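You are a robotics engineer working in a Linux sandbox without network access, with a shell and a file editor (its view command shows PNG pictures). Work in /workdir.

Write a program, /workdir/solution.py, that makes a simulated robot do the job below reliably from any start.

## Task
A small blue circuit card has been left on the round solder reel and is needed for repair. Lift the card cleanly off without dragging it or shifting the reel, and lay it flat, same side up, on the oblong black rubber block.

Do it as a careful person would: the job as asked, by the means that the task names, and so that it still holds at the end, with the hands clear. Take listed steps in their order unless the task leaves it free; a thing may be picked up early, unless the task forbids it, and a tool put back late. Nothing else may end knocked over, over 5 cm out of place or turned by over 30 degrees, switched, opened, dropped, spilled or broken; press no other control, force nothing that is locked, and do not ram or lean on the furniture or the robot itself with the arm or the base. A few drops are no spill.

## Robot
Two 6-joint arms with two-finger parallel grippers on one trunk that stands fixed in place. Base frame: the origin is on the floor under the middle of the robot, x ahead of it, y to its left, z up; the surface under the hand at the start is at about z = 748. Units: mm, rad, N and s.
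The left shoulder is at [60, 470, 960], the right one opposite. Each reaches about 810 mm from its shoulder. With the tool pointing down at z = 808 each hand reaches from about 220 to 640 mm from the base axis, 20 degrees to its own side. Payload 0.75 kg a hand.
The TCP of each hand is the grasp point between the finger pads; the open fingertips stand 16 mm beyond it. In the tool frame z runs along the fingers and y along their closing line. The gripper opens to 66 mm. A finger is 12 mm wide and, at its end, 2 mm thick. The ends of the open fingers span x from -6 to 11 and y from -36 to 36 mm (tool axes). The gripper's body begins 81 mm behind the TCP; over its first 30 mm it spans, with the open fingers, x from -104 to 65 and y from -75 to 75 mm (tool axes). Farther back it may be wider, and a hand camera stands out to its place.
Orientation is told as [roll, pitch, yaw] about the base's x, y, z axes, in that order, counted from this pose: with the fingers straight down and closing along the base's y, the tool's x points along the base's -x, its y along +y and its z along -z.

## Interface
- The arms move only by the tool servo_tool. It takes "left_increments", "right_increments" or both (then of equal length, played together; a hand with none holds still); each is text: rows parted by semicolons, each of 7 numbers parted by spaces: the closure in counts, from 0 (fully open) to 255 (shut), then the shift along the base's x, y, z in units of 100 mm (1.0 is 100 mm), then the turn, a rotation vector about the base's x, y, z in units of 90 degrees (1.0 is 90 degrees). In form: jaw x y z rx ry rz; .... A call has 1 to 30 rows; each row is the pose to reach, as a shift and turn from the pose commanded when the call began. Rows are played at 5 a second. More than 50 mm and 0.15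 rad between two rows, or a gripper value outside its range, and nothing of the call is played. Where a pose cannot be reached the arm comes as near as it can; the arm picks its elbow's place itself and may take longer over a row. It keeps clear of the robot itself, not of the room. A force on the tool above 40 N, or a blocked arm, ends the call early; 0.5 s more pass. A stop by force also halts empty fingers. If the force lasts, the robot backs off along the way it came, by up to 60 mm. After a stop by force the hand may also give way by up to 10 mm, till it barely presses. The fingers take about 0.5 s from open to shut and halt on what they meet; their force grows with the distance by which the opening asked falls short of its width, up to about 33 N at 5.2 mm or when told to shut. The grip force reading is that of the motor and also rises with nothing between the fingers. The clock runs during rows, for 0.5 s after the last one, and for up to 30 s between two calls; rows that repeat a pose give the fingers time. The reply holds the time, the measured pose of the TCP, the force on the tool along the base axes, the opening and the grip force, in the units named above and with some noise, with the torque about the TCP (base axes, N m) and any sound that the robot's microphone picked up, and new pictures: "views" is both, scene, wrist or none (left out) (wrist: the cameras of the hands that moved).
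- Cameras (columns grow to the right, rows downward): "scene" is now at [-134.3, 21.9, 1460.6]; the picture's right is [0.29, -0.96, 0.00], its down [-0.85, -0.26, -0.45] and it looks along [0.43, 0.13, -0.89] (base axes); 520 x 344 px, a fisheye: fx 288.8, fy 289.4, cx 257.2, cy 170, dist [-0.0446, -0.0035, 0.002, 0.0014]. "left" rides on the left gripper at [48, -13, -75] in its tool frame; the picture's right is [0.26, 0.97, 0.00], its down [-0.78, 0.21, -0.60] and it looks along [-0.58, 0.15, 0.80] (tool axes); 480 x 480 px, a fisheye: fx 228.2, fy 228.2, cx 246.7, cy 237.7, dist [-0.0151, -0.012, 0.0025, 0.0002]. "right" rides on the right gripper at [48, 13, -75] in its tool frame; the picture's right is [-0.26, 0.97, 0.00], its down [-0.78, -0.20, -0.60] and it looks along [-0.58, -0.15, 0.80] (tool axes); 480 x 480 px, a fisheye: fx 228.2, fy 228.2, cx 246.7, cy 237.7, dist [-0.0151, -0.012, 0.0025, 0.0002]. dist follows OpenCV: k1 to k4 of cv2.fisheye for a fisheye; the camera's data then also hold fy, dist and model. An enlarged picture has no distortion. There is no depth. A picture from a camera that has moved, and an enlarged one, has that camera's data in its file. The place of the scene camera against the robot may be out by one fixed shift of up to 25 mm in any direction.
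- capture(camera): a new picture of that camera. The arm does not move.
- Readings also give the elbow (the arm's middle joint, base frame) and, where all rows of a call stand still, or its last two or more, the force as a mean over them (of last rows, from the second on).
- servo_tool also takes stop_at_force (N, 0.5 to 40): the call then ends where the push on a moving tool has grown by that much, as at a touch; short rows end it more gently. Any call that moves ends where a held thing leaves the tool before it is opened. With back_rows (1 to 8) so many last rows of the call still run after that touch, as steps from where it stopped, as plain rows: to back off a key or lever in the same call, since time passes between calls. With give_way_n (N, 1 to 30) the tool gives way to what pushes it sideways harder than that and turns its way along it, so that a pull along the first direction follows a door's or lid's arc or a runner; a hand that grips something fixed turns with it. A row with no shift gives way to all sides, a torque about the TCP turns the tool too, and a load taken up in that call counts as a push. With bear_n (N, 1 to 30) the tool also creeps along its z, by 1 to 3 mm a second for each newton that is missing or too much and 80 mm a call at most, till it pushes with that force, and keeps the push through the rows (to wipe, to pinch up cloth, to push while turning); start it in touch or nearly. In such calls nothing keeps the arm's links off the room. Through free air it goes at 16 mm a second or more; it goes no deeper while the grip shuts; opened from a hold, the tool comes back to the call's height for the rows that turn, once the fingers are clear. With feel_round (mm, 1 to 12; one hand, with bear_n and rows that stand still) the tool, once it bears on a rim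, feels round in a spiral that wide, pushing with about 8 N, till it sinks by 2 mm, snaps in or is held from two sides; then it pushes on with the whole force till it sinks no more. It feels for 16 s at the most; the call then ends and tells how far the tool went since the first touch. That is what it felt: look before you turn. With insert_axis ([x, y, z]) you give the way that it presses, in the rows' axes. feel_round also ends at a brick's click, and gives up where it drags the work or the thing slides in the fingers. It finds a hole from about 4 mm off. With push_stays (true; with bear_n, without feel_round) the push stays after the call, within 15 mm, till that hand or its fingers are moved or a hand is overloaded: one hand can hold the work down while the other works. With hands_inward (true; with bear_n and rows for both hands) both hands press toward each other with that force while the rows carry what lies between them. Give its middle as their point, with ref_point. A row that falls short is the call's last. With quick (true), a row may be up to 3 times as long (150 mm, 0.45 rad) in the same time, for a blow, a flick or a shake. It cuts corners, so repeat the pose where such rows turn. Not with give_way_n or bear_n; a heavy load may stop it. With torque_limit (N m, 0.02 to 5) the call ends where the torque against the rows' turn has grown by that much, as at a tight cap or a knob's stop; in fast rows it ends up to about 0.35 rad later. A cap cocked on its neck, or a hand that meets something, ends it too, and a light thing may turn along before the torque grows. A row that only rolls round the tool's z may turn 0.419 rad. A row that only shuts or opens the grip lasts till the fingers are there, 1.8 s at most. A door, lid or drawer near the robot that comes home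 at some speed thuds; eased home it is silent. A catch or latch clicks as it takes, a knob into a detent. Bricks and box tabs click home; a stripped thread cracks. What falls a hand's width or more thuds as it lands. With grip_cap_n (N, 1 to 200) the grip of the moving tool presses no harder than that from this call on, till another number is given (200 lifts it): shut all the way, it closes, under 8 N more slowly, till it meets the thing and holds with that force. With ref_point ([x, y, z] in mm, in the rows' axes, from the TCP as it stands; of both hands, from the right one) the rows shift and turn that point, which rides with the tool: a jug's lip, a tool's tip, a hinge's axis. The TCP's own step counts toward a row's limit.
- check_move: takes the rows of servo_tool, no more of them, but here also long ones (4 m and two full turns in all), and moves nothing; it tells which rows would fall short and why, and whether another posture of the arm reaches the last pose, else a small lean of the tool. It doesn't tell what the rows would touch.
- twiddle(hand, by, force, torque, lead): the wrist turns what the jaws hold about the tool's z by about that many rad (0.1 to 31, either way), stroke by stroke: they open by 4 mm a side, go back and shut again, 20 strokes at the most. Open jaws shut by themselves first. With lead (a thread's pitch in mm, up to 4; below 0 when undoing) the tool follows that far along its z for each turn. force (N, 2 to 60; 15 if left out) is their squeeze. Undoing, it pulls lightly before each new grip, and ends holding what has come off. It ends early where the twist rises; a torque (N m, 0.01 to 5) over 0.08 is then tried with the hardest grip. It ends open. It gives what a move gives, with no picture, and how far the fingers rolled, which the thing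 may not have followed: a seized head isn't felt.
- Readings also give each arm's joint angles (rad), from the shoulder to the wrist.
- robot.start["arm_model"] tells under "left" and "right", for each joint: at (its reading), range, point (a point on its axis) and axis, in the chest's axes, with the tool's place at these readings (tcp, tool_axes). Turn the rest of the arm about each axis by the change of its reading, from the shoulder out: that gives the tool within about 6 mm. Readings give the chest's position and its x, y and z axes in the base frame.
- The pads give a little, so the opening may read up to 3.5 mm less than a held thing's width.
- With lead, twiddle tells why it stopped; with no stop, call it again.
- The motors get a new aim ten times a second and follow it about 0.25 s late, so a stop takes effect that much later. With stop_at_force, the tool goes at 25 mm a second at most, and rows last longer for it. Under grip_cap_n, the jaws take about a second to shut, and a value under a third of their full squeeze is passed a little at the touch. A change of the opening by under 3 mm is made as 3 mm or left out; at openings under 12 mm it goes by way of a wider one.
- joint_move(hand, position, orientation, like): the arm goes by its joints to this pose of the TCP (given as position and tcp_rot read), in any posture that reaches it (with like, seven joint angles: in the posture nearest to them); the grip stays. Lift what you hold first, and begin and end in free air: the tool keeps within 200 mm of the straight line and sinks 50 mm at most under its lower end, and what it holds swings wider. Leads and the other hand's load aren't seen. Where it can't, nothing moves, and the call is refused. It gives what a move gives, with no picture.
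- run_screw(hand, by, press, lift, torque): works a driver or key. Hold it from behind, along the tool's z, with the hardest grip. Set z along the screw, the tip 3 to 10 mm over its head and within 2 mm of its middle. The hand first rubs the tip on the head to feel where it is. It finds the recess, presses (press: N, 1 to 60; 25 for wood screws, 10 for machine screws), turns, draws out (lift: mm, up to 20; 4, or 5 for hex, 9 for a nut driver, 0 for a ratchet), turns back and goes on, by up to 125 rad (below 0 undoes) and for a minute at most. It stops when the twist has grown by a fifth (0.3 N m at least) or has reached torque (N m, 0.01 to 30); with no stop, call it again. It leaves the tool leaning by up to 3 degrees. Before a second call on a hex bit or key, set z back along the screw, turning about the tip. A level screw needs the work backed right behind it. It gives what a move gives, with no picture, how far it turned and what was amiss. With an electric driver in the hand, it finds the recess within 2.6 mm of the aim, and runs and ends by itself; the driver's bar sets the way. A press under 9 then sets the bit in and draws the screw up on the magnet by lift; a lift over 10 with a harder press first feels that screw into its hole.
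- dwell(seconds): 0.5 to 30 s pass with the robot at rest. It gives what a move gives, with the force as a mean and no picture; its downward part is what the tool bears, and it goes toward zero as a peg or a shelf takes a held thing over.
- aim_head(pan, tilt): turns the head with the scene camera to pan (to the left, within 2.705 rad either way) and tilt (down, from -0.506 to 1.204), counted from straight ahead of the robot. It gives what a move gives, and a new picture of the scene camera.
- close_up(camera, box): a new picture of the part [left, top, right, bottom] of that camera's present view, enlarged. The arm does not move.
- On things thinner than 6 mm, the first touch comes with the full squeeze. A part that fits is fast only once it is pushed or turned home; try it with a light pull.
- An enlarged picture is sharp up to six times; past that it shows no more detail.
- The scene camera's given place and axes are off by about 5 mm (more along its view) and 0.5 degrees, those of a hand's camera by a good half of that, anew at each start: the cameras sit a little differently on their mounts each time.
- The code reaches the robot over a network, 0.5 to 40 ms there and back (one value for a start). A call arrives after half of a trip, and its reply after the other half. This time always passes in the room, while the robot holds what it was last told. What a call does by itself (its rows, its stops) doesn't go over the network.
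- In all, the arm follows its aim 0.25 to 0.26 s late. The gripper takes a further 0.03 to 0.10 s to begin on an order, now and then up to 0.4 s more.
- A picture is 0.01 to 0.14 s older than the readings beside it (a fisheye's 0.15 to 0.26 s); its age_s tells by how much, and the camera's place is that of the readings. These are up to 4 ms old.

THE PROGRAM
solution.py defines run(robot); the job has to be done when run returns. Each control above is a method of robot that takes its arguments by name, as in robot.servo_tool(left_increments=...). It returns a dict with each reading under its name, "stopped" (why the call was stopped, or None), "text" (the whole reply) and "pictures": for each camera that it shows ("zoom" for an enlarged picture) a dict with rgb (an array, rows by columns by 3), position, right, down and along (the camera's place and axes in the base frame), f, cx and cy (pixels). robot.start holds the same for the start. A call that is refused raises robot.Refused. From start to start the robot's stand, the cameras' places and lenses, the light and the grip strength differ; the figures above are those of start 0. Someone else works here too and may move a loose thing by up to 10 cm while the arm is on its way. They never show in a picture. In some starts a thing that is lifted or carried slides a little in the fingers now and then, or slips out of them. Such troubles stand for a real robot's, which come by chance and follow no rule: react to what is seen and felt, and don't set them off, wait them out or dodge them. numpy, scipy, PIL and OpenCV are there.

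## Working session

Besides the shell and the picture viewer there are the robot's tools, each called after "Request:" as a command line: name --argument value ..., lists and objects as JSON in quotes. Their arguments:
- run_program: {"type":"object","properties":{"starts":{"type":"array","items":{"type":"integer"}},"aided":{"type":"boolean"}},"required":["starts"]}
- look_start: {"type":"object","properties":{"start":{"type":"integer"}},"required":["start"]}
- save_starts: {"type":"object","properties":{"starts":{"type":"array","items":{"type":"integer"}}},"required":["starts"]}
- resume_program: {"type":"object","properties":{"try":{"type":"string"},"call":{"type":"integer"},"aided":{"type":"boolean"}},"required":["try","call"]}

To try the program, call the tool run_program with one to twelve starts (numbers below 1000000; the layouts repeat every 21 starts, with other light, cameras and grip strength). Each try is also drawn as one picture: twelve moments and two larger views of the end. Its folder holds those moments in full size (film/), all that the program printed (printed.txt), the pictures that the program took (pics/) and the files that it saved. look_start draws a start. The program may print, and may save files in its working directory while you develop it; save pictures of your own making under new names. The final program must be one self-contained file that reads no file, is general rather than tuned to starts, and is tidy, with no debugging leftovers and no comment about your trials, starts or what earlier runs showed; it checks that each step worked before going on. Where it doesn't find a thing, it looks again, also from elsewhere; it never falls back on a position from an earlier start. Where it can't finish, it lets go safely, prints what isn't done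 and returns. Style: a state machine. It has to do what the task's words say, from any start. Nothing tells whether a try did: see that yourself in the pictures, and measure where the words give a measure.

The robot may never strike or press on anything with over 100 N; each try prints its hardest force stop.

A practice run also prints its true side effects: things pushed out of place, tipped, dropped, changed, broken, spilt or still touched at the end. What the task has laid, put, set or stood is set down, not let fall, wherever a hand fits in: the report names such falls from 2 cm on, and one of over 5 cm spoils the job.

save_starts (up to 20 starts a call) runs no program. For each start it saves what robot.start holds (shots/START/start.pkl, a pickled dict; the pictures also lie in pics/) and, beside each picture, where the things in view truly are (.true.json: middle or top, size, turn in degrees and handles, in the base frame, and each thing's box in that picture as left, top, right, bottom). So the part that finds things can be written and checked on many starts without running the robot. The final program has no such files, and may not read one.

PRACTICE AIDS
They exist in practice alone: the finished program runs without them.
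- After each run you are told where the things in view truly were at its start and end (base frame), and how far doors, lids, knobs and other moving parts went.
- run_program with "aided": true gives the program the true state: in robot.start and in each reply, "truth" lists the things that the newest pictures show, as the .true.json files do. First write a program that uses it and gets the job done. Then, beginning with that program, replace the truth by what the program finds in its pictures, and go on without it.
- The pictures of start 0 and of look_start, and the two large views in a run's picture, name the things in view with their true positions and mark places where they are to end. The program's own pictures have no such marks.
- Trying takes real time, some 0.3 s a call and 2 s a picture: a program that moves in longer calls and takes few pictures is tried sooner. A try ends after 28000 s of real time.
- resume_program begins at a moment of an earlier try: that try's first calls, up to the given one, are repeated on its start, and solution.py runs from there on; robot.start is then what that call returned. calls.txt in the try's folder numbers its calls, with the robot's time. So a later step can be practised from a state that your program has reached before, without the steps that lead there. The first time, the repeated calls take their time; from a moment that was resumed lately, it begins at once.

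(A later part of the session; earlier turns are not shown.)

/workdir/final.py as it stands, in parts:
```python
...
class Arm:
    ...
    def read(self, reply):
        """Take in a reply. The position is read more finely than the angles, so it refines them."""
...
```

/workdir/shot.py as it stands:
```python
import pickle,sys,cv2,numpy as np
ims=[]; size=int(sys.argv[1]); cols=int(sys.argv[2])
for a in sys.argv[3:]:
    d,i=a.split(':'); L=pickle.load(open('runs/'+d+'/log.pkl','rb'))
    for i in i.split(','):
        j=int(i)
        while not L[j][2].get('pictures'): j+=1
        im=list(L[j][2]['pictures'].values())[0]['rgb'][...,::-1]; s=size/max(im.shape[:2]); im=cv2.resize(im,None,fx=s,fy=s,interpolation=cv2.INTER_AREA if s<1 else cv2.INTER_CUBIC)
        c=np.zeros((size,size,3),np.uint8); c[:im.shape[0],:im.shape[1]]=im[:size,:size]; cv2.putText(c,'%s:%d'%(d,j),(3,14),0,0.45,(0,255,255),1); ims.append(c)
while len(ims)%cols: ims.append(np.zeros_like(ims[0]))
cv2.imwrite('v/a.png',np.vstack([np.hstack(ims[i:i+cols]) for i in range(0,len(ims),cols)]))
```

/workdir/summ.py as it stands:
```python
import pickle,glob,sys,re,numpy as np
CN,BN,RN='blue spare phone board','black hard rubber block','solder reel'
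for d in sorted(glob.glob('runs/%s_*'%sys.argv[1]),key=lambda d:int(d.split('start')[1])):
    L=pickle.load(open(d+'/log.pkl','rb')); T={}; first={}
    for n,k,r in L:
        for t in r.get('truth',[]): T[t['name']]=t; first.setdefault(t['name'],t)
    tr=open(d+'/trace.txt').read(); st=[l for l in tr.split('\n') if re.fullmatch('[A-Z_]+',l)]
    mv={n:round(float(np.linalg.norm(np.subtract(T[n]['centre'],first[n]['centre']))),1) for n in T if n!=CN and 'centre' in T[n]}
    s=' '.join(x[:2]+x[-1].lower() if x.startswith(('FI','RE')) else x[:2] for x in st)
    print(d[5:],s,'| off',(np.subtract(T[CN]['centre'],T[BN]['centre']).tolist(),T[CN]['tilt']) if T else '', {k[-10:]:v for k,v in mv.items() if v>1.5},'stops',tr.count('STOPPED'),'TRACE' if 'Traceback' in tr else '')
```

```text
truly, at the start (base frame, mm): blue spare phone board middle [480.0, -16.0, 788.0], turned -92.0 degrees; black hard rubber block middle [385.0, 75.0, 766.0], turned -80.0 degrees; solder reel middle [487.0, -24.0, 775.0], turned -90.0 degrees; zoom knob middle [395.0, 265.0, 947.0], turned to 60.0 degrees (shut 0.0, open 240.0); microscope head middle [426.0, 260.0, 939.0], slid to -0.3 (shut -20.0, open 30.0); ring lamp dial middle [378.0, 267.0, 866.0], turned to 0.0 degrees (shut 0.0, open 180.0); small phone display middle [394.0, -128.0, 761.0], turned -136.0 degrees; gold screwdriver middle [423.0, -139.0, 767.0], turned -9.0 degrees; syringe plunger middle [450.0, -148.0, 780.0], slid to 0.0 (shut 0.0, open 45.0); steel tweezers leaf middle [373.0, -45.0, 767.0], turned to -0.0 degrees (shut 0.0, open 4.0); grey rubber boot middle [412.0, -158.0, 762.0], turned -115.0 degrees; steel tweezers middle [380.0, -36.0, 767.0], turned 77.0 degrees; narrow charging board middle [405.0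, -76.0, 762.0], turned -171.0 degrees; cream paper strip middle [421.0, -104.0, 760.0], its own corners [[408.0, -99.0, 760.0], [408.0, -109.0, 760.0], [434.0, -109.0, 760.0], [434.0, -99.0, 760.0]], 100% lying open; paper scrap middle [449.0, -128.0, 760.0], its own corners [[433.0, -117.0, 760.0], [431.0, -134.0, 760.0], [465.0, -138.0, 760.0], [467.0, -121.0, 760.0]], 100% lying open; scrap microphone board middle [451.0, -78.0, 763.0], turned -162.0 degrees
truly, at the end (base frame, mm): blue spare phone board middle [384.0, 75.0, 772.0], turned -80.0 degrees; black hard rubber block middle [385.0, 75.0, 766.0], turned -80.0 degrees; solder reel middle [487.0, -24.0, 775.0], turned -90.0 degrees; hot-air gun middle [429.0, 138.0, 789.0], turned -61.0 degrees; burnt charging port middle [408.0, 24.0, 765.0], turned -89.0 degrees; phone board middle [421.0, 14.0, 764.0], turned -89.0 degrees; red silicone mat middle [450.0, 52.0, 761.0], turned -90.0 degrees; steel tweezers leaf middle [373.0, -45.0, 767.0], turned to -0.0 degrees (shut 0.0, open 4.0); steel tweezers middle [380.0, -36.0, 767.0], turned 77.0 degrees; microscope head middle [426.0, 260.0, 939.0], slid to -0.3 (shut -20.0, open 30.0); zoom knob middle [395.0, 265.0, 947.0], turned to 60.0 degrees (shut 0.0, open 240.0); ring lamp dial middle [378.0, 267.0, 866.0], turned to 0.0 degrees (shut 0.0, open 180.0); small shield can middle [435.0, -66.0, 761.0], turned -90.0 degrees; narrow charging board middle [405.0, -76.0, 762.0], turned -171.0 degrees; scrap microphone board middle [451.0, -78.0, 763.0], turned -162.0 degrees; cream paper strip middle [421.0, -104.0, 760.0], its own corners [[408.0, -99.0, 760.0], [408.0, -109.0, 760.0], [434.0, -109.0, 760.0], [434.0, -99.0, 760.0]], 100% lying open
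truly, parts that move: zoom knob turns from 0 (shut) to 240 (open) degrees: 60 at the start, 60 to 60 on the way, 60 at the end; microscope head slides from -20 (shut) to 30 (open) mm: -0.3 at the start, -0.3 to -0.3 on the way, -0.3 at the end; ring lamp dial turns from 0 (shut) to 180 (open) degrees: 0 at the start, 0 to 0 on the way, 0 at the end; syringe plunger slides from 0 (shut) to 45 (open) mm: 0 at the start, 0 to 0 on the way, 0 at the end; steel tweezers leaf turns from 0 (shut) to 4 (open) degrees: -0 at the start, -0 to -0 on the way, -0 at the end
The card lies flat on the block.

start 67: the program ran to its end; ended at 67 s after 55 calls; force stops 0; side effects: none; picture: runs/025_start67/film.png
truly, at the start (base frame, mm): blue spare phone board middle [430.0, 34.0, 788.0], turned -92.0 degrees; black hard rubber block middle [335.0, 125.0, 766.0], turned -80.0 degrees; solder reel middle [437.0, 26.0, 775.0], turned -90.0 degrees; microscope head middle [376.0, 310.0, 939.0], slid to -0.3 (shut -20.0, open 30.0); zoom knob middle [345.0, 315.0, 947.0], turned to 60.0 degrees (shut 0.0, open 240.0); syringe plunger middle [400.0, -98.0, 780.0], slid to 0.0 (shut 0.0, open 45.0); gold screwdriver middle [373.0, -89.0, 767.0], turned -9.0 degrees; focus knob middle [515.0, 291.0, 863.0], turned to -3.2 degrees (shut -200.0, open 300.0); small phone display middle [344.0, -78.0, 761.0], turned -136.0 degrees; grey rubber boot middle [362.0, -107.0, 762.0], turned -115.0 degrees; cream paper strip middle [371.0, -54.0, 760.0], its own corners [[358.0, -49.0, 760.0], [358.0, -59.0, 760.0], [384.0, -59.0, 760.0], [384.0, -49.0, 760.0]], 100% lying open; narrow charging board middle [355.0, -26.0, 762.0], turned -171.0 degrees; paper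 scrap middle [399.0, -78.0, 760.0], its own corners [[383.0, -67.0, 760.0], [381.0, -84.0, 760.0], [415.0, -88.0, 760.0], [417.0, -71.0, 760.0]], 100% lying open; steel tweezers middle [330.0, 14.0, 767.0], turned 77.0 degrees; steel tweezers leaf middle [323.0, 5.0, 767.0], turned to -0.0 degrees (shut 0.0, open 4.0); scrap microphone board middle [401.0, -28.0, 763.0], turned -162.0 degrees
truly, at the end (base frame, mm): blue spare phone board middle [334.0, 125.0, 772.0], turned -81.0 degrees; black hard rubber block middle [335.0, 125.0, 766.0], turned -80.0 degrees; solder reel middle [437.0, 26.0, 775.0], turned -90.0 degrees; hot-air gun middle [379.0, 188.0, 789.0], turned -61.0 degrees; burnt charging port middle [358.0, 74.0, 765.0], turned -89.0 degrees; phone board middle [371.0, 64.0, 764.0], turned -89.0 degrees; red silicone mat middle [400.0, 102.0, 761.0], turned -90.0 degrees; steel tweezers leaf middle [323.0, 5.0, 767.0], turned to -0.0 degrees (shut 0.0, open 4.0); steel tweezers middle [330.0, 14.0, 767.0], turned 77.0 degrees; microscope head middle [376.0, 310.0, 939.0], slid to -0.3 (shut -20.0, open 30.0); zoom knob middle [345.0, 315.0, 947.0], turned to 60.0 degrees (shut 0.0, open 240.0); ring lamp dial middle [328.0, 317.0, 866.0], turned to 0.0 degrees (shut 0.0, open 180.0); small shield can middle [385.0, -15.0, 761.0], turned -90.0 degrees; narrow charging board middle [355.0, -26.0, 762.0], turned -171.0 degrees; scrap microphone board middle [401.0, -28.0, 763.0], turned -162.0 degrees; cream paper strip middle [371.0, -54.0, 760.0], its own corners [[358.0, -49.0, 760.0], [358.0, -59.0, 760.0], [384.0, -59.0, 760.0], [384.0, -49.0, 760.0]], 100% lying open
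truly, parts that move: microscope head slides from -20 (shut) to 30 (open) mm: -0.3 at the start, -0.3 to -0.3 on the way, -0.3 at the end; zoom knob turns from 0 (shut) to 240 (open) degrees: 60 at the start, 60 to 60 on the way, 60 at the end; syringe plunger slides from 0 (shut) to 45 (open) mm: 0 at the start, 0 to 0 on the way, 0 at the end; focus knob turns from -200 (shut) to 300 (open) degrees: -3.2 at the start, -3.2 to -3.2 on the way, -3.2 at the end; steel tweezers leaf turns from 0 (shut) to 4 (open) degrees: -0 at the start, -0 to -0 on the way, -0 at the end; spares box lid turns from 0 (shut) to 100 (open) degrees: -0 at the start, -0 to -0 on the way, -0 at the end; ring lamp dial turns from 0 (shut) to 180 (open) degrees: 0 at the start, 0 to 0 on the way, 0 at the end
The card lies flat on the block.

start 68: the program ran to its end; ended at 62 s after 49 calls; force stops 0; side effects: none; picture: runs/025_start68/film.png
truly, at the start (base frame, mm): blue spare phone board middle [430.0, -16.0, 788.0], turned -92.0 degrees; black hard rubber block middle [335.0, 75.0, 766.0], turned -80.0 degrees; solder reel middle [437.0, -24.0, 775.0], turned -90.0 degrees; zoom knob middle [345.0, 265.0, 947.0], turned to 60.0 degrees (shut 0.0, open 240.0); microscope head middle [376.0, 260.0, 939.0], slid to -0.3 (shut -20.0, open 30.0); ring lamp dial middle [328.0, 267.0, 866.0], turned to 0.0 degrees (shut 0.0, open 180.0); hot-air gun middle [378.0, 139.0, 789.0], turned -61.0 degrees; focus knob middle [515.0, 241.0, 863.0], turned to -3.2 degrees (shut -200.0, open 300.0); steel tweezers leaf middle [323.0, -45.0, 767.0], turned to -0.0 degrees (shut 0.0, open 4.0); steel tweezers middle [330.0, -36.0, 767.0], turned 77.0 degrees;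 lid middle [376.0, 327.0, 787.0], turned -90.0 degrees; small phone display middle [344.0, -128.0, 761.0], turned -136.0 degrees; gold screwdriver middle [373.0, -139.0, 767.0], turned -9.0 degrees; narrow charging board middle [355.0, -76.0, 762.0], turned -171.0 degrees; green tip cleaner tin middle [376.0, 327.0, 781.0], turned -90.0 degrees; syringe plunger middle [400.0, -148.0, 780.0], slid to 0.0 (shut 0.0, open 45.0)
truly, at the end (base frame, mm): blue spare phone board middle [334.0, 74.0, 772.0], turned -80.0 degrees; black hard rubber block middle [335.0, 75.0, 766.0], turned -80.0 degrees; solder reel middle [437.0, -24.0, 775.0], turned -90.0 degrees; hot-air gun middle [379.0, 138.0, 789.0], turned -61.0 degrees; burnt charging port middle [358.0, 24.0, 765.0], turned -89.0 degrees; red silicone mat middle [400.0, 52.0, 761.0], turned -90.0 degrees; phone board middle [371.0, 14.0, 764.0], turned -89.0 degrees; microscope head middle [376.0, 260.0, 939.0], slid to -0.3 (shut -20.0, open 30.0); zoom knob middle [345.0, 265.0, 947.0], turned to 60.0 degrees (shut 0.0, open 240.0); ring lamp dial middle [328.0, 267.0, 866.0], turned to 0.0 degrees (shut 0.0, open 180.0); steel tweezers leaf middle [323.0, -45.0, 767.0], turned to -0.0 degrees (shut 0.0, open 4.0); steel tweezers middle [330.0, -36.0, 767.0], turned 77.0 degrees; small shield can middle [385.0, -65.0, 761.0], turned -90.0 degrees; narrow charging board middle [355.0, -76.0, 762.0], turned -171.0 degrees; scrap microphone board middle [401.0, -78.0, 763.0], turned -162.0 degrees; cream paper strip middle [371.0, -104.0, 760.0], its own corners [[358.0, -99.0, 760.0], [358.0, -109.0, 760.0], [384.0, -109.0, 760.0], [384.0, -99.0, 760.0]], 100% lying open
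truly, parts that move: zoom knob turns from 0 (shut) to 240 (open) degrees: 60 at the start, 60 to 60 on the way, 60 at the end; microscope head slides from -20 (shut) to 30 (open) mm: -0.3 at the start, -0.3 to -0.3 on the way, -0.3 at the end; ring lamp dial turns from 0 (shut) to 180 (open) degrees: 0 at the start, 0 to 0 on the way, 0 at the end; focus knob turns from -200 (shut) to 300 (open) degrees: -3.2 at the start, -3.2 to -3.2 on the way, -3.2 at the end; steel tweezers leaf turns from 0 (shut) to 4 (open) degrees: -0 at the start, -0 to -0 on the way, -0 at the end; syringe plunger slides from 0 (shut) to 45 (open) mm: 0 at the start, 0 to 0 on the way, 0 at the end
The card lies flat on the block.

start 69: the program ran to its end; ended at 54 s after 43 calls; force stops 0; side effects: none; picture: runs/025_start69/film.png
truly, at the start (base frame, mm): blue spare phone board middle [479.0, -16.0, 788.0], turned -92.0 degrees; black hard rubber block middle [385.0, 75.0, 766.0], turned -80.0 degrees; solder reel middle [487.0, -24.0, 775.0], turned -90.0 degrees; zoom knob middle [395.0, 265.0, 947.0], turned to 60.0 degrees (shut 0.0, open 240.0); microscope head middle [425.0, 260.0, 939.0], slid to -0.3 (shut -20.0, open 30.0); small phone display middle [394.0, -128.0, 761.0], turned -136.0 degrees; steel tweezers leaf middle [373.0, -45.0, 767.0], turned to -0.0 degrees (shut 0.0, open 4.0); steel tweezers middle [380.0, -36.0, 767.0], turned 77.0 degrees; gold screwdriver middle [423.0, -139.0, 767.0], turned -9.0 degrees; syringe plunger middle [450.0, -148.0, 780.0], slid to 0.0 (shut 0.0, open 45.0); narrow charging board middle [405.0, -76.0, 762.0], turned -171.0 degrees; grey rubber boot middle [412.0, -157.0, 762.0], turned -115.0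 degrees; cream paper strip middle [421.0, -104.0, 760.0], its own corners [[408.0, -99.0, 760.0], [408.0, -109.0, 760.0], [434.0, -109.0, 760.0], [434.0, -99.0, 760.0]], 100% lying open; focus knob middle [565.0, 241.0, 863.0], turned to -3.2 degrees (shut -200.0, open 300.0); hot-air gun middle [428.0, 139.0, 789.0], turned -61.0 degrees; paper scrap middle [449.0, -128.0, 760.0], its own corners [[433.0, -117.0, 760.0], [431.0, -134.0, 760.0], [465.0, -138.0, 760.0], [467.0, -121.0, 760.0]], 100% lying open
truly, at the end (base frame, mm): blue spare phone board middle [384.0, 76.0, 772.0], turned -80.0 degrees; black hard rubber block middle [385.0, 75.0, 766.0], turned -80.0 degrees; solder reel middle [487.0, -24.0, 775.0], turned -90.0 degrees; hot-air gun middle [429.0, 138.0, 789.0], turned -61.0 degrees; burnt charging port middle [408.0, 24.0, 765.0], turned -89.0 degrees; red silicone mat middle [450.0, 52.0, 761.0], turned -90.0 degrees; phone board middle [421.0, 14.0, 764.0], turned -89.0 degrees; microscope head middle [425.0, 260.0, 939.0], slid to -0.3 (shut -20.0, open 30.0); zoom knob middle [395.0, 265.0, 947.0], turned to 60.0 degrees (shut 0.0, open 240.0); ring lamp dial middle [378.0, 267.0, 866.0], turned to 0.0 degrees (shut 0.0, open 180.0); steel tweezers leaf middle [373.0, -45.0, 767.0], turned to -0.0 degrees (shut 0.0, open 4.0); steel tweezers middle [380.0, -36.0, 767.0], turned 77.0 degrees; small shield can middle [435.0, -65.0, 761.0], turned -90.0 degrees; narrow charging board middle [405.0, -76.0, 762.0], turned -171.0 degrees; scrap microphone board middle [451.0, -78.0, 763.0], turned -162.0 degrees; focus knob middle [565.0, 241.0, 863.0], turned to -3.2 degrees (shut -200.0, open 300.0)
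truly, parts that move: zoom knob turns from 0 (shut) to 240 (open) degrees: 60 at the start, 60 to 60 on the way, 60 at the end; microscope head slides from -20 (shut) to 30 (open) mm: -0.3 at the start, -0.3 to -0.3 on the way, -0.3 at the end; steel tweezers leaf turns from 0 (shut) to 4 (open) degrees: -0 at the start, -0 to -0 on the way, -0 at the end; syringe plunger slides from 0 (shut) to 45 (open) mm: 0 at the start, 0 to 0 on the way, 0 at the end; focus knob turns from -200 (shut) to 300 (open) degrees: -3.2 at the start, -3.2 to -3.2 on the way, -3.2 at the end; ring lamp dial turns from 0 (shut) to 180 (open) degrees: 0 at the start, 0 to 0 on the way, 0 at the end
The card lies flat on the block.

start 70: the program ran to its end; ended at 63 s after 51 calls; force stops 0; side effects: none; picture: runs/025_start70/film.png
truly, at the start (base frame, mm): blue spare phone board middle [429.0, 34.0, 788.0], turned -92.0 degrees; black hard rubber block middle [335.0, 125.0, 766.0], turned -80.0 degrees; solder reel middle [437.0, 26.0, 775.0], turned -90.0 degrees; microscope head middle [376.0, 310.0, 939.0], slid to -0.3 (shut -20.0, open 30.0); zoom knob middle [345.0, 315.0, 947.0], turned to 60.0 degrees (shut 0.0, open 240.0); syringe plunger middle [400.0, -98.0, 780.0], slid to 0.0 (shut 0.0, open 45.0); gold screwdriver middle [373.0, -89.0, 767.0], turned -9.0 degrees; hot-air gun middle [378.0, 189.0, 789.0], turned -61.0 degrees; focus knob middle [515.0, 291.0, 863.0], turned to -3.2 degrees (shut -200.0, open 300.0); small phone display middle [344.0, -78.0, 761.0], turned -136.0 degrees; cream paper strip middle [371.0, -54.0, 760.0], its own corners [[358.0, -49.0, 760.0], [358.0, -59.0, 760.0], [384.0, -59.0, 760.0], [384.0,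 -49.0, 760.0]], 100% lying open; narrow charging board middle [355.0, -26.0, 762.0], turned -171.0 degrees; steel tweezers middle [330.0, 14.0, 767.0], turned 77.0 degrees; grey rubber boot middle [362.0, -107.0, 762.0], turned -115.0 degrees; steel tweezers leaf middle [323.0, 5.0, 767.0], turned to -0.0 degrees (shut 0.0, open 4.0); scrap microphone board middle [401.0, -28.0, 763.0], turned -162.0 degrees
truly, at the end (base frame, mm): blue spare phone board middle [336.0, 129.0, 772.0], turned -81.0 degrees; black hard rubber block middle [335.0, 127.0, 766.0], turned -80.0 degrees; solder reel middle [435.0, 28.0, 775.0], turned -90.0 degrees; hot-air gun middle [380.0, 186.0, 789.0], turned -61.0 degrees; burnt charging port middle [358.0, 74.0, 765.0], turned -89.0 degrees; red silicone mat middle [400.0, 102.0, 761.0], turned -90.0 degrees; phone board middle [371.0, 64.0, 764.0], turned -89.0 degrees; microscope head middle [376.0, 310.0, 939.0], slid to -0.3 (shut -20.0, open 30.0); zoom knob middle [345.0, 315.0, 947.0], turned to 60.0 degrees (shut 0.0, open 240.0); ring lamp dial middle [328.0, 317.0, 866.0], turned to 0.0 degrees (shut 0.0, open 180.0); steel tweezers leaf middle [323.0, 6.0, 767.0], turned to -0.0 degrees (shut 0.0, open 4.0); steel tweezers middle [330.0, 14.0, 767.0], turned 77.0 degrees; small shield can middle [385.0, -15.0, 761.0], turned -90.0 degrees; narrow charging board middle [355.0, -26.0, 762.0], turned -171.0 degrees; scrap microphone board middle [401.0, -28.0, 763.0], turned -162.0 degrees; focus knob middle [515.0, 291.0, 863.0], turned to -3.2 degrees (shut -200.0, open 300.0)
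truly, parts that move: microscope head slides from -20 (shut) to 30 (open) mm: -0.3 at the start, -0.3 to -0.3 on the way, -0.3 at the end; zoom knob turns from 0 (shut) to 240 (open) degrees: 60 at the start, 60 to 60 on the way, 60 at the end; syringe plunger slides from 0 (shut) to 45 (open) mm: 0 at the start, 0 to 0 on the way, 0 at the end; focus knob turns from -200 (shut) to 300 (open) degrees: -3.2 at the start, -3.2 to -3.2 on the way, -3.2 at the end; steel tweezers leaf turns from 0 (shut) to 4 (open) degrees: -0 at the start, -0 to -0 on the way, -0 at the end; ring lamp dial turns from 0 (shut) to 180 (open) degrees: 0 at the start, 0 to 0 on the way, 0 at the end
The card lies flat on the block.

start 71: the program ran to its end; ended at 62 s after 51 calls; force stops 0; side effects: none; picture: runs/025_start71/film.png
truly, at the start (base frame, mm): blue spare phone board middle [430.0, -16.0, 788.0], turned -92.0 degrees; black hard rubber block middle [335.0, 75.0, 766.0], turned -80.0 degrees; solder reel middle [437.0, -24.0, 775.0], turned -90.0 degrees; microscope head middle [376.0, 260.0, 938.0], slid to -1.3 (shut -20.0, open 30.0); zoom knob middle [345.0, 265.0, 946.0], turned to 60.0 degrees (shut 0.0, open 240.0); focus knob middle [515.0, 241.0, 863.0], turned to -12.7 degrees (shut -200.0, open 300.0); ring lamp dial middle [328.0, 267.0, 865.0], turned to 0.0 degrees (shut 0.0, open 180.0); microscope middle [425.0, 349.0, 895.0], turned -98.0 degrees; hot-air gun middle [378.0, 139.0, 789.0], turned -61.0 degrees; lid middle [376.0, 327.0, 787.0], turned -90.0 degrees; green tip cleaner tin middle [376.0, 327.0, 781.0], turned -90.0 degrees; white coded backlight module middle [359.0, 298.0, 761.0], turned -98.0 degrees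; spares box lid middle [605.0, 349.0, 838.0], turned to -0.0 degrees (shut 0.0, open 100.0); red silicone mat middle [400.0, 52.0, 761.0], turned -90.0 degrees; red test probe middle [322.0, 373.0, 779.0], turned -111.0 degrees; white cable offcut middle [286.0, 373.0, 778.0]
truly, at the end (base frame, mm): blue spare phone board middle [336.0, 76.0, 772.0], turned -80.0 degrees; black hard rubber block middle [335.0, 75.0, 766.0], turned -80.0 degrees; solder reel middle [437.0, -24.0, 775.0], turned -90.0 degrees; hot-air gun middle [379.0, 138.0, 789.0], turned -61.0 degrees; burnt charging port middle [358.0, 24.0, 765.0], turned -89.0 degrees; phone board middle [371.0, 14.0, 764.0], turned -89.0 degrees; red silicone mat middle [400.0, 52.0, 761.0], turned -90.0 degrees; steel tweezers leaf middle [323.0, -45.0, 767.0], turned to -0.0 degrees (shut 0.0, open 4.0); steel tweezers middle [330.0, -36.0, 767.0], turned 77.0 degrees; microscope head middle [376.0, 260.0, 938.0], slid to -1.3 (shut -20.0, open 30.0); zoom knob middle [345.0, 265.0, 946.0], turned to 60.0 degrees (shut 0.0, open 240.0); small shield can middle [385.0, -65.0, 761.0], turned -90.0 degrees; narrow charging board middle [355.0, -76.0, 762.0], turned -171.0 degrees; scrap microphone board middle [401.0, -78.0, 763.0], turned -162.0 degrees; cream paper strip middle [371.0, -104.0, 760.0], its own corners [[358.0, -99.0, 760.0], [358.0, -109.0, 760.0], [384.0, -109.0, 760.0], [384.0, -99.0, 760.0]], 100% lying open; green wiping cloth middle [425.0, -94.0, 764.0], its own corners [[386.0, -66.0, 762.0], [387.0, -124.0, 763.0], [461.0, -120.0, 768.0], [464.0, -68.0, 768.0]], 93% lying open
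truly, parts that move: microscope head slides from -20 (shut) to 30 (open) mm: -1.3 at the start, -1.3 to -1.3 on the way, -1.3 at the end; zoom knob turns from 0 (shut) to 240 (open) degrees: 60 at the start, 60 to 60 on the way, 60 at the end; focus knob turns from -200 (shut) to 300 (open) degrees: -12.7 at the start, -12.7 to -12.7 on the way, -12.7 at the end; ring lamp dial turns from 0 (shut) to 180 (open) degrees: 0 at the start, 0 to 0 on the way, 0 at the end; spares box lid turns from 0 (shut) to 100 (open) degrees: -0 at the start, -0 to -0 on the way, -0 at the end; steel tweezers leaf turns from 0 (shut) to 4 (open) degrees: -0 at the start, -0 to -0 on the way, -0 at the end; syringe plunger slides from 0 (shut) to 45 (open) mm: 0 at the start, 0 to 0 on the way, 0 at the end
The card lies flat on the block.
```

```bash
cd /workdir && python3 summ.py 025 | cut -d'|' -f1; grep -v nudge runs/025_start64/trace.txt | sed 's/ dq .*//' | cut -c1-190 | head -88
```

```text
025_start60 SU FId ME AP GR LI FIk CA LO REe VE REt 
025_start61 SU FId ME AP GR LI FIk CA LO REe VE REt 
025_start62 SU FId ME AP GR LI FIk CA LO REe VE REt 
025_start63 SU FId ME AP GR LI FIk CA LO REe VE REt 
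025_start64 SU FId ME AP REr FId ME AP GR LI FIk CA LO REr SE FIk CA REr SE FIk CA REr SE FIk CA REr SE FIk CA REr SE FIk CA REr SE FIk CA GI 
025_start65 SU FId ME AP GR LI FIk CA LO REe VE REt 
025_start66 SU FId ME AP GR LI FIk CA LO REe VE REt 
025_start67 SU FId ME AP GR LI FIk CA LO REe VE REt 
025_start68 SU FId ME AP GR LI FIk CA LO REe VE REt 
025_start69 SU FId ME AP GR LI FIk CA LO REe VE REt 
025_start70 SU FId ME AP GR LI FIk CA LO REe VE REt 
025_start71 SU FId ME AP GR LI FIk CA LO REe VE REt 
SURVEY
   2 t=2.7 swing [ 272.1  -66.6 1107.8] sag [  1 -22  -2  -1   1   1]
  -> FIND_CARD card - block [344.1 116.2 765.0] y102.0 s0.0 q [1.08, 0.44, 0.79, 0.01, 1.96, 1.08] op 65.9 0.0 | 
FIND_CARD
   5 t=6.3 swing [425.0  16.1 984.1] sag [  1 -29  -3  -1  -1   1]
  -> MEASURE card [416.6  42.7 798.0] y86.1 s5.4 block [344.1 116.2 765.0] y102.0 s0.0 q [0.83, 0.74, 0.75, 0.3, 1.35, 2.38] op 65.9 0.1 | 
MEASURE
   7 t=9.7 want [ -7.7  39.7 -71.1] got [ -8.3  38.9 -76.8]
   9 t=12.8 want [  6.1 -10.6 -51.2] got [  4.9 -10.2 -48.4]
      calibrated True [-0.8  1.0 -2.3]
      level 6.57 tilt [-4.7 -4.1 -2.2]
  -> APPROACH card [434.1  23.6 800.0] y86.1 s0.0 block [340.0 120.4 776.9] y98.0 s0.1 q [0.88, 0.87, 0.93, 0.3, 1.01, 2.38] op 65.9 0.0 | 
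APPROACH
   14 t=17.1 jaws 42 moved [ 0.6 -0.4 -0.4]
   15 t=19.4 want [ 11.8  -3.8 -27.3] got [  9.9  -5.6 -29.2]
RECOVER
   17 t=20.6 jaws 42 moved [0.2 0.2 0.5]
   18 t=23.3 want [-0.0 -0.0 40.0] got [ 0.9 -0.3 37.9]
   19 t=24.5 jaws 66 moved [-0.6  0.8  0.7]
  -> FIND_CARD card [444.1  35.9 763.2] y-5.6 s0.9 block [340.0 120.4 776.9] y98.0 s0.1 q [0.8, 0.82, 1.07, 0.62, 0.89, 2.14] op 65.9 0.1 | 
FIND_CARD
   20 t=25.7 swing [417.0  20.9 987.8] sag [  1 -32  -6   1  -2  -1]
  -> MEASURE card [431.9  19.7 813.2] y88.3 s0.9 block [340.0 120.4 776.9] y98.0 s0.1 q [0.81, 0.72, 0.8, 0.42, 1.31, 2.36] op 65.9 0.1 | 
MEASURE
   22 t=29.0 want [ 14.4  13.6 -61.7] got [ 15.3  15.1 -56.3]
   24 t=32.2 want [  1.1   4.6 -70.5] got [  0.5   3.2 -72.5]
      level 0.72 tilt [-4.8 -4.8 -2.2]
  -> APPROACH card [435.9  24.8 803.3] y86.2 s0.0 block [341.1 121.9 779.1] y98.0 s0.0 q [0.82, 0.89, 0.91, 0.45, 1.04, 2.29] op 65.9 0.1 | 
APPROACH
   28 t=36.2 jaws 42 moved [0.3 0.1 1.4]
   29 t=38.5 want [  3.1   2.1 -25.7] got [  1.8   2.2 -27.7]
      level 0.46 tilt [-4.4 -4.8 -1.9]
   31 t=41.2 want [ 6.3  0.1 -9.7] got [ 7.1 -0.4 -8.9]
      level 0.28 tilt [-4.5 -4.6 -2.0]
      level 0.07 tilt [-4.4 -4.6 -2.0]
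   34 t=43.6 want [  0.1  -0.3 -11.6] got [-0.6  0.1 -9.2]
      level 0.11 tilt [-4.4 -4.5 -1.9]
   36 t=45.6 want [ 1.0 -0.5 -1.8] got [ 2.5 -1.2 -2.0]
      level 0.40 tilt [-4.6 -4.3 -2.1]
   38 t=47.6 want [-1.9  0.7 -0.8] got [-2.2  1.0 -0.9]
      level 0.01 tilt [-4.6 -4.3 -2.1]
  -> GRIP card [441.1  23.6 803.8] y83.9 s0.0 block [341.1 121.9 779.1] y98.0 s0.0 q [0.8, 0.91, 1.1, 0.65, 0.75, 2.1] op 41.9 0.1 | 
     cornerB in card [22.2  0.2 -5.0] lean 32.4 yaxis [-0.9  0.8] card in block [-111.4  -85.3   24.7]
GRIP
   40 t=48.7 jaws 36 moved [0.0 0.1 0.1]
   41 t=50.1 jaws 0 moved [-0.0  0.1  0.1]
  -> LIFT card [440.8  23.5 804.0] y84.5 s0.2 block [341.1 121.9 779.1] y98.0 s0.0 q [0.8, 0.91, 1.1, 0.65, 0.75, 2.1] op 31.4 9.2 | 
     cornerB in card [22.5 -0.1 -4.9] lean 32.6 yaxis [-1.5  0.7] card in block [-111.4  -85.0   24.9]
LIFT
   43 t=52.5 want [ 1.6  1.6 10.0] got [0.2 0.3 3.6]
   44 t=54.8 want [1.0 1.0 6.4] got [0.3 1.6 7.6]
   45 t=56.9 want [-0.5 -1.9  3.8] got [ 0.1 -1.4  4.3]
  -> FIND_BLOCK card [441.6  23.9 819.4] y84.5 s0.6 block [341.1 121.9 779.1] y98.0 s0.0 q [0.8, 0.88, 1.09, 0.63, 0.77, 2.14] op 31.4 9.3 | 
     cornerB in card [22.5 -0.2 -4.7] lean 33.0 yaxis [-1.6  0.8] card in block [-111.1  -85.8   40.2]
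FIND_BLOCK
   47 t=60.1 want [-93.4  18.4   0.2] got [-93.2  18.7   0.4]
  -> CARRY card [352.7  42.9 818.5] y97.5 s2.9 block [355.3 117.6 787.5] y95.5 s0.1 q [0.92, 0.79, 1.27, 0.74, 0.77, 1.93] op 31.4 8.6 | 
CARRY
   51 t=64.0 want [  6.3  40.2 -11.2] got [ 5.9 39.8 -8.5]
      both True card in block [-34.6  -4.7  22.5] true  block [349.2 116.4 787.5] B [22.3 -0.1 -4.9] slope 0.2
   53 t=66.8 want [-7.3 36.2 -9.6] got [ -8.1  35.7 -11.9]
  -> LOWER card [357.8  82.5 811.0] y95.4 s0.2 block [349.2 116.4 787.5] y96.5 s0.0 q [1.01, 1.09, 0.72, 0.5, 0.94, 2.28] op 31.4 8.7 | 
LOWER
      both True card in block [ 2.2 -4.0  8.5] true  block [346.0 115.3 786.8] B [21.8 -0.1 -5.1] slope 7.8
   55 t=69.2 want [ 0.7 -5.8 -2.0] got [ 1.8 -5.4  4.7]
      both True card in block [-7.0 -8.4 15.6] true  block [342.3 117.0 786.8] B [21.8 -0.1 -5.0] slope 1.4
RECOVER
   57 t=71.7 want [-0.0 -0.0 13.4] got [-0.7 -1.4  6.6]
   58 t=72.5 swing [349.7 131.7 831.5] sag [  0 -23  -3   3  -5  -2]
  -> SEEK_BLOCK card [352.8 112.8 822.8] y95.8 s1.6 block [342.3 117.0 786.8] y99.3 s0.0 q [1.03, 1.17, 0.43, 0.32, 1.2, 2.46] op 31.4 9.2 | 
SEEK_BLOCK
   59 t=74.4 want [-0.0  0.0  1.0] got [-0.4 -1.4 -4.6]
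   60 t=77.9 want [ 92.4 -87.7   0.9] got [ 90.8 -87.4  -3.7]
  -> FIND_BLOCK card [440.8  23.5 819.0] y84.5 s0.2 block [325.5 121.8 764.5] y97.8 s0.0 q [0.83, 0.99, 0.83, 0.38, 1.03, 2.38] op 31.4 8.7 | 
FIND_BLOCK
   63 t=82.3 want [-107.4   18.6    4.3] got [-107.2   19.2    5.7]
  -> CARRY card [336.5  43.4 819.1] y97.8 s2.5 block [347.7 116.8 784.8] y97.1 s0.0 q [0.98, 0.82, 1.15, 0.44, 0.92, 2.22] op 31.4 9.2 | 
CARRY
   67 t=85.9 want [ 15.5  38.9 -14.4] got [ 16.5  37.7 -16.0]
      both True card in block [-37.1  -4.5  18.5] true  block [343.0 116.6 784.8] B [21.5 -0.0 -5.2] slope 0.4
RECOVER
   69 t=88.3 want [ 0.0 -0.0 10.5] got [-0.7  0.2  6.6]
   70 t=89.1 swing [349.2 100.5 824.6] sag [  1 -38  -3   1  -5   1]
  -> SEEK_BLOCK card [352.8  81.3 816.0] y97.3 s0.4 block [343.0 116.6 784.8] y98.5 s0.0 q [1.01, 1.03, 0.73, 0.34, 1.12, 2.37] op 31.4 8.7 | 
SEEK_BLOCK
   71 t=91.0 want [-0.0 -0.0  3.0] got [1.2 1.3 5.9]
   72 t=94.4 want [ 91.2 -58.6  -3.1] got [ 91.5 -58.8  -0.4]
  -> FIND_BLOCK card [440.8  23.5 819.0] y84.5 s0.2 block [340.7 118.2 783.1] y98.4 s0.1 q [0.84, 1.01, 0.75, 0.32, 1.1, 2.43] op 31.4 9.1 | 
```

```bash
cd /workdir && sed -n '/^GRIP/,$p' runs/025_start70/trace.txt | cut -c1-200 | head -36
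```

```text
GRIP
   26 t=29.9 jaws 36 moved [ 0.5 -0.3 -0.0] dq [ 0  0 -2 -5  1  0] op 35.3 
   27 t=31.3 jaws 0 moved [0.4 1.0 1.2] dq [-1  0 -1  8 -2 -3] op 31.5 
  -> LIFT card [435.4  29.4 791.9] y85.7 s0.2 block [335.5 125.1 764.9] y98.6 s0.0 q [0.82, 0.93, 1.07, 0.59, 0.76, 2.12] op 31.5 8.1 | 
     cornerB in card [23.9  0.0 -4.3] lean 33.2 yaxis [-0.1  0.5] card in block [-109.6  -84.3   27.0]
LIFT
   29 t=33.6 want [ 1.6  1.8 10.0] got [0.9 1.7 6.7] dq [  0 -16   0   0   0   0] err [ 0 -7  3  0 -3  5] sag [  0 -32  -7   4  -3   0] op 31.5
   30 t=35.9 want [-0.9 -1.7  8.3] got [-0.7 -2.0  8.6] dq [  0 -17   1 -17  21  28] err [ 0  0  2  5 -4 -5] sag [  0 -32  -6   5  -4  -1] op 31.5
  -> FIND_BLOCK card [435.4  28.7 806.7] y85.8 s0.8 block [335.5 125.1 764.9] y98.6 s0.0 q [0.82, 0.91, 1.06, 0.57, 0.78, 2.15] op 31.5 8.2 | 
     cornerB in card [24.0 -0.1 -3.9] lean 33.6 yaxis [-0.2  0.6] card in block [-110.3  -84.3   41.9]
FIND_BLOCK
   32 t=39.1 want [-91.9  16.6   0.2] got [-90.9  16.8   0.8] dq [ 116 -102  208  117  -35 -217] err [ 2  0  0 -5  2  5] sag [  0 -32  -6   4  -4   0] op 31.5
  -> CARRY card [348.3  46.0 807.2] y98.6 s0.5 block [344.7 121.0 772.3] y97.4 s0.1 q [0.94, 0.8, 1.27, 0.69, 0.75, 1.92] op 31.5 7.6 | 
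CARRY
   36 t=42.8 want [  1.2  40.4 -14.2] got [  0.8  40.6 -13.0] dq [  44  144 -237  -82   45  156] err [ 0  4 -5 -6  3  2] sag [  0 -29  -8   2  -3   1] op 31.5
      both True card in block [-35.4  -2.2  21.2] true  block [342.0 121.6 772.3] B [23.9 -0.1 -3.6] slope 0.9
   38 t=45.7 want [-5.1 37.3 -8.1] got [-5.2 37.5 -7.4] dq [  44  139 -249  -71   57  120] err [-1  3 -5  1  5 -2] sag [  0 -27  -9   2  -1   0] op 31.5
  -> LOWER card [348.8  86.8 794.5] y97.4 s0.9 block [342.0 121.6 772.3] y97.5 s0.0 q [1.03, 1.08, 0.79, 0.55, 0.84, 2.2] op 31.5 7.9 | 
LOWER
      both True card in block [ 5.1 -2.9 12.5] true  block [341.5 118.5 774.0] B [24.0 -0.1 -4.1] slope 0.7
   40 t=48.1 want [-1.0 -1.6 -7.5] got [-0.2 -0.2 -7.1] dq [ 0 11  0  0  0  0] err [ 1 -9 18  1 -9 -7] sag [  0 -33  -4   2  -4  -2] op 31.5
      both True card in block [ 4.3 -2.4  5.2] true  block [341.2 119.4 773.6] B [24.0 -0.0 -3.9] slope 0.3
   42 t=50.6 want [-0.4 -0.7 -3.0] got [ 0.4  0.1 -0.3] dq [0 4 0 0 0 0] err [ 0  4 -1  0  4 -5] sag [  0 -30  -5   2  -3  -3] op 31.5
      both True card in block [ 4.2 -2.2  5.0] true  block [341.7 119.6 773.4] B [24.0 -0.0 -3.9] slope 0.4
   44 t=53.0 want [-0.4 -0.7 -3.0] got [ 0.4 -0.7  0.2] dq [0 4 0 0 0 0] err [ 1  8 -5 -1  2  3] sag [  1 -24  -6   2  -2  -3] op 31.5
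      both True card in block [ 2.3 -2.3  5.3] true  block [341.9 120.6 773.7] B [24.0 -0.1 -3.9] slope 0.3
  -> RELEASE card [343.8 123.1 780.0] y96.8 s0.3 block [341.9 120.6 773.7] y98.2 s0.0 q [1.03, 1.1, 0.78, 0.55, 0.84, 2.21] op 31.5 8.2 | 
     cornerB in card [24.0 -0.1 -3.9] lean 34.1 yaxis [-0.3  0.5] card in block [ 2.3 -2.3  6.3]
RELEASE
   46 t=54.5 jaws 42 moved [ 0.3 -0.1 -0.0] dq [ 0  0 -1 -1  1  0] op 41.6 
   47 t=56.8 want [ 1.3  2.1 10.0] got [0.4 1.1 5.2] dq [  0 -15   0   0   0   0] err [ 0 -6 -3 -5  2  7] sag [  1 -29  -7   1  -2   0] op 41.6
   48 t=59.1 want [-0.0 -0.0 20.0] got [ 0.6  0.2 19.3] dq [  0 -33  -3 -16  31  24] err [ 0 -3  4  3  0 -4] sag [  1 -31  -6   2  -2  -2] op 41.6
   49 t=60.2 jaws 66 moved [ 0.0 -0.0  0.1] dq [ 0 -1  1  0 -1  0] op 66.1 
  -> VERIFY card [343.8 123.1 780.0] y96.8 s0.3 block [341.9 120.6 773.7] y98.2 s0.0 q [1.02, 1.06, 0.78, 0.53, 0.87, 2.23] op 66.1 0.0 | 
VERIFY
  -> RETREAT card [342.6 122.6 776.4] y97.1 s0.6 block [341.5 120.3 773.5] y97.9 s0.0 q [1.02, 1.06, 0.78, 0.53, 0.87, 2.23] op 66.1 0.0 | 
```

```bash
cd /workdir && cat > low.py <<'EOF'
import glob,re,sys,numpy as np
for r in sys.argv[1:]:
  for d in sorted(glob.glob('/workdir/runs/%s_*'%r)):
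    t=open(d+'/trace.txt').read()
    for m in re.finditer(r'\nLOWER\n(.*?)\n  -> (\w+).*?q (\[[^\]]*\]).*?\n.*?lean ([-\d.]+)',t,re.S):
        out=[]
        for l in m.group(1).split('\n'):
            if 'both' in l:
                x,y,z=map(float,re.search(r'card in block \[([^\]]*)\]',l).group(1).split()); out.append('(%.0f %.1f %.1f s%.0f)'%(x,y,z,float(l.split()[-1])))
            elif 'nudge' in l: out.append('N')
        print(d[14:].replace('start',''),' '.join(out),m.group(2)[:3],'q2',eval(m.group(3))[2],'L',m.group(4))
EOF
python3 low.py 022 025; python3 shot.py 330 4 025_start64:52,54,56,68
```

```text
022_41 (5 -2.5 13.1 s0) (3 -0.3 5.6 s1) (2 1.2 0.7 s1) REL q2 0.94 L 25.8
022_46 (4 2.3 10.2 s2) N (2 -3.5 12.4 s1) (-1 -0.7 2.7 s1) (-1 -1.1 2.6 s2) REL q2 0.79 L 35.0
022_47 (3 -4.0 10.6 s1) N (2 -1.5 11.0 s1) (1 -0.3 2.7 s1) (1 -0.9 4.8 s0) REL q2 1.01 L 19.3
022_49 (3 -3.6 10.4 s1) N (2 -1.4 9.6 s1) (0 0.1 3.4 s2) (1 -0.8 1.3 s1) REL q2 0.82 L 34.5
022_52 (4 -1.7 9.0 s5) N (-1 -3.2 9.3 s1) N (2 -1.1 9.6 s1) (-0 0.1 2.2 s0) (-2 0.4 3.4 s2) (-2 0.5 0.6 s2) REL q2 0.55 L 26.3
022_53 (3 -1.0 10.3 s3) N (3 -1.4 11.3 s1) (1 -0.1 5.2 s2) (-1 1.5 1.8 s1) REL q2 0.91 L 18.7
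022_54 (3 -2.5 9.9 s0) (2 -1.1 3.7 s1) (1 -0.7 1.9 s1) REL q2 0.82 L 34.2
022_55 (2 -2.7 10.3 s0) (1 -1.8 4.8 s1) (0 -2.2 1.3 s1) REL q2 0.95 L 21.9
022_56 (3 -0.4 11.1 s0) N (2 -2.0 9.7 s1) (0 -0.2 1.6 s1) REL q2 0.78 L 34.6
022_58 (2 -4.1 6.9 s0) N (2 -0.7 5.7 s0) (1 -0.0 3.4 s1) (1 0.1 1.3 s1) REL q2 0.84 L 34.8
025_60 (3 -0.1 12.3 s3) N (2 -3.0 14.4 s1) (-2 -1.6 2.7 s2) REL q2 0.9 L 21.4
025_61 (2 -0.1 8.6 s1) N (2 -1.6 8.9 s1) (1 -0.9 3.7 s1) (2 -1.3 5.8 s1) (1 -0.5 1.1 s0) REL q2 0.86 L 18.4
025_62 (5 0.0 10.9 s0) N (2 -1.6 8.4 s2) (0 -0.7 5.0 s2) (-0 -0.4 1.4 s1) REL q2 0.88 L 23.0
025_63 (3 -1.4 7.4 s0) (2 0.7 1.5 s0) REL q2 0.82 L 26.9
025_65 (4 -2.3 12.0 s1) (1 -0.2 2.4 s1) REL q2 0.83 L 18.7
025_66 (2 -1.8 12.0 s0) (0 0.5 1.5 s1) REL q2 0.79 L 28.0
025_67 (5 1.5 8.8 s3) N (3 -2.0 11.6 s2) (2 -1.5 8.8 s1) (1 0.6 2.9 s1) REL q2 0.71 L 31.0
025_68 (4 -3.3 16.0 s0) N (2 -1.7 13.7 s1) (0 -0.2 6.9 s1) (-1 0.6 1.9 s2) REL q2 0.9 L 18.9
025_69 (3 -1.6 9.1 s0) (2 0.2 1.5 s1) REL q2 0.86 L 29.7
025_70 (5 -2.9 12.5 s1) (4 -2.4 5.2 s0) (4 -2.2 5.0 s0) (2 -2.3 5.3 s0) REL q2 0.78 L 34.1
025_71 (4 -0.8 13.1 s0) N (3 -1.6 11.4 s0) (2 -0.8 7.8 s1) (2 -0.8 4.1 s0) (1 -0.9 1.4 s0) REL q2 0.72 L 13.8
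```

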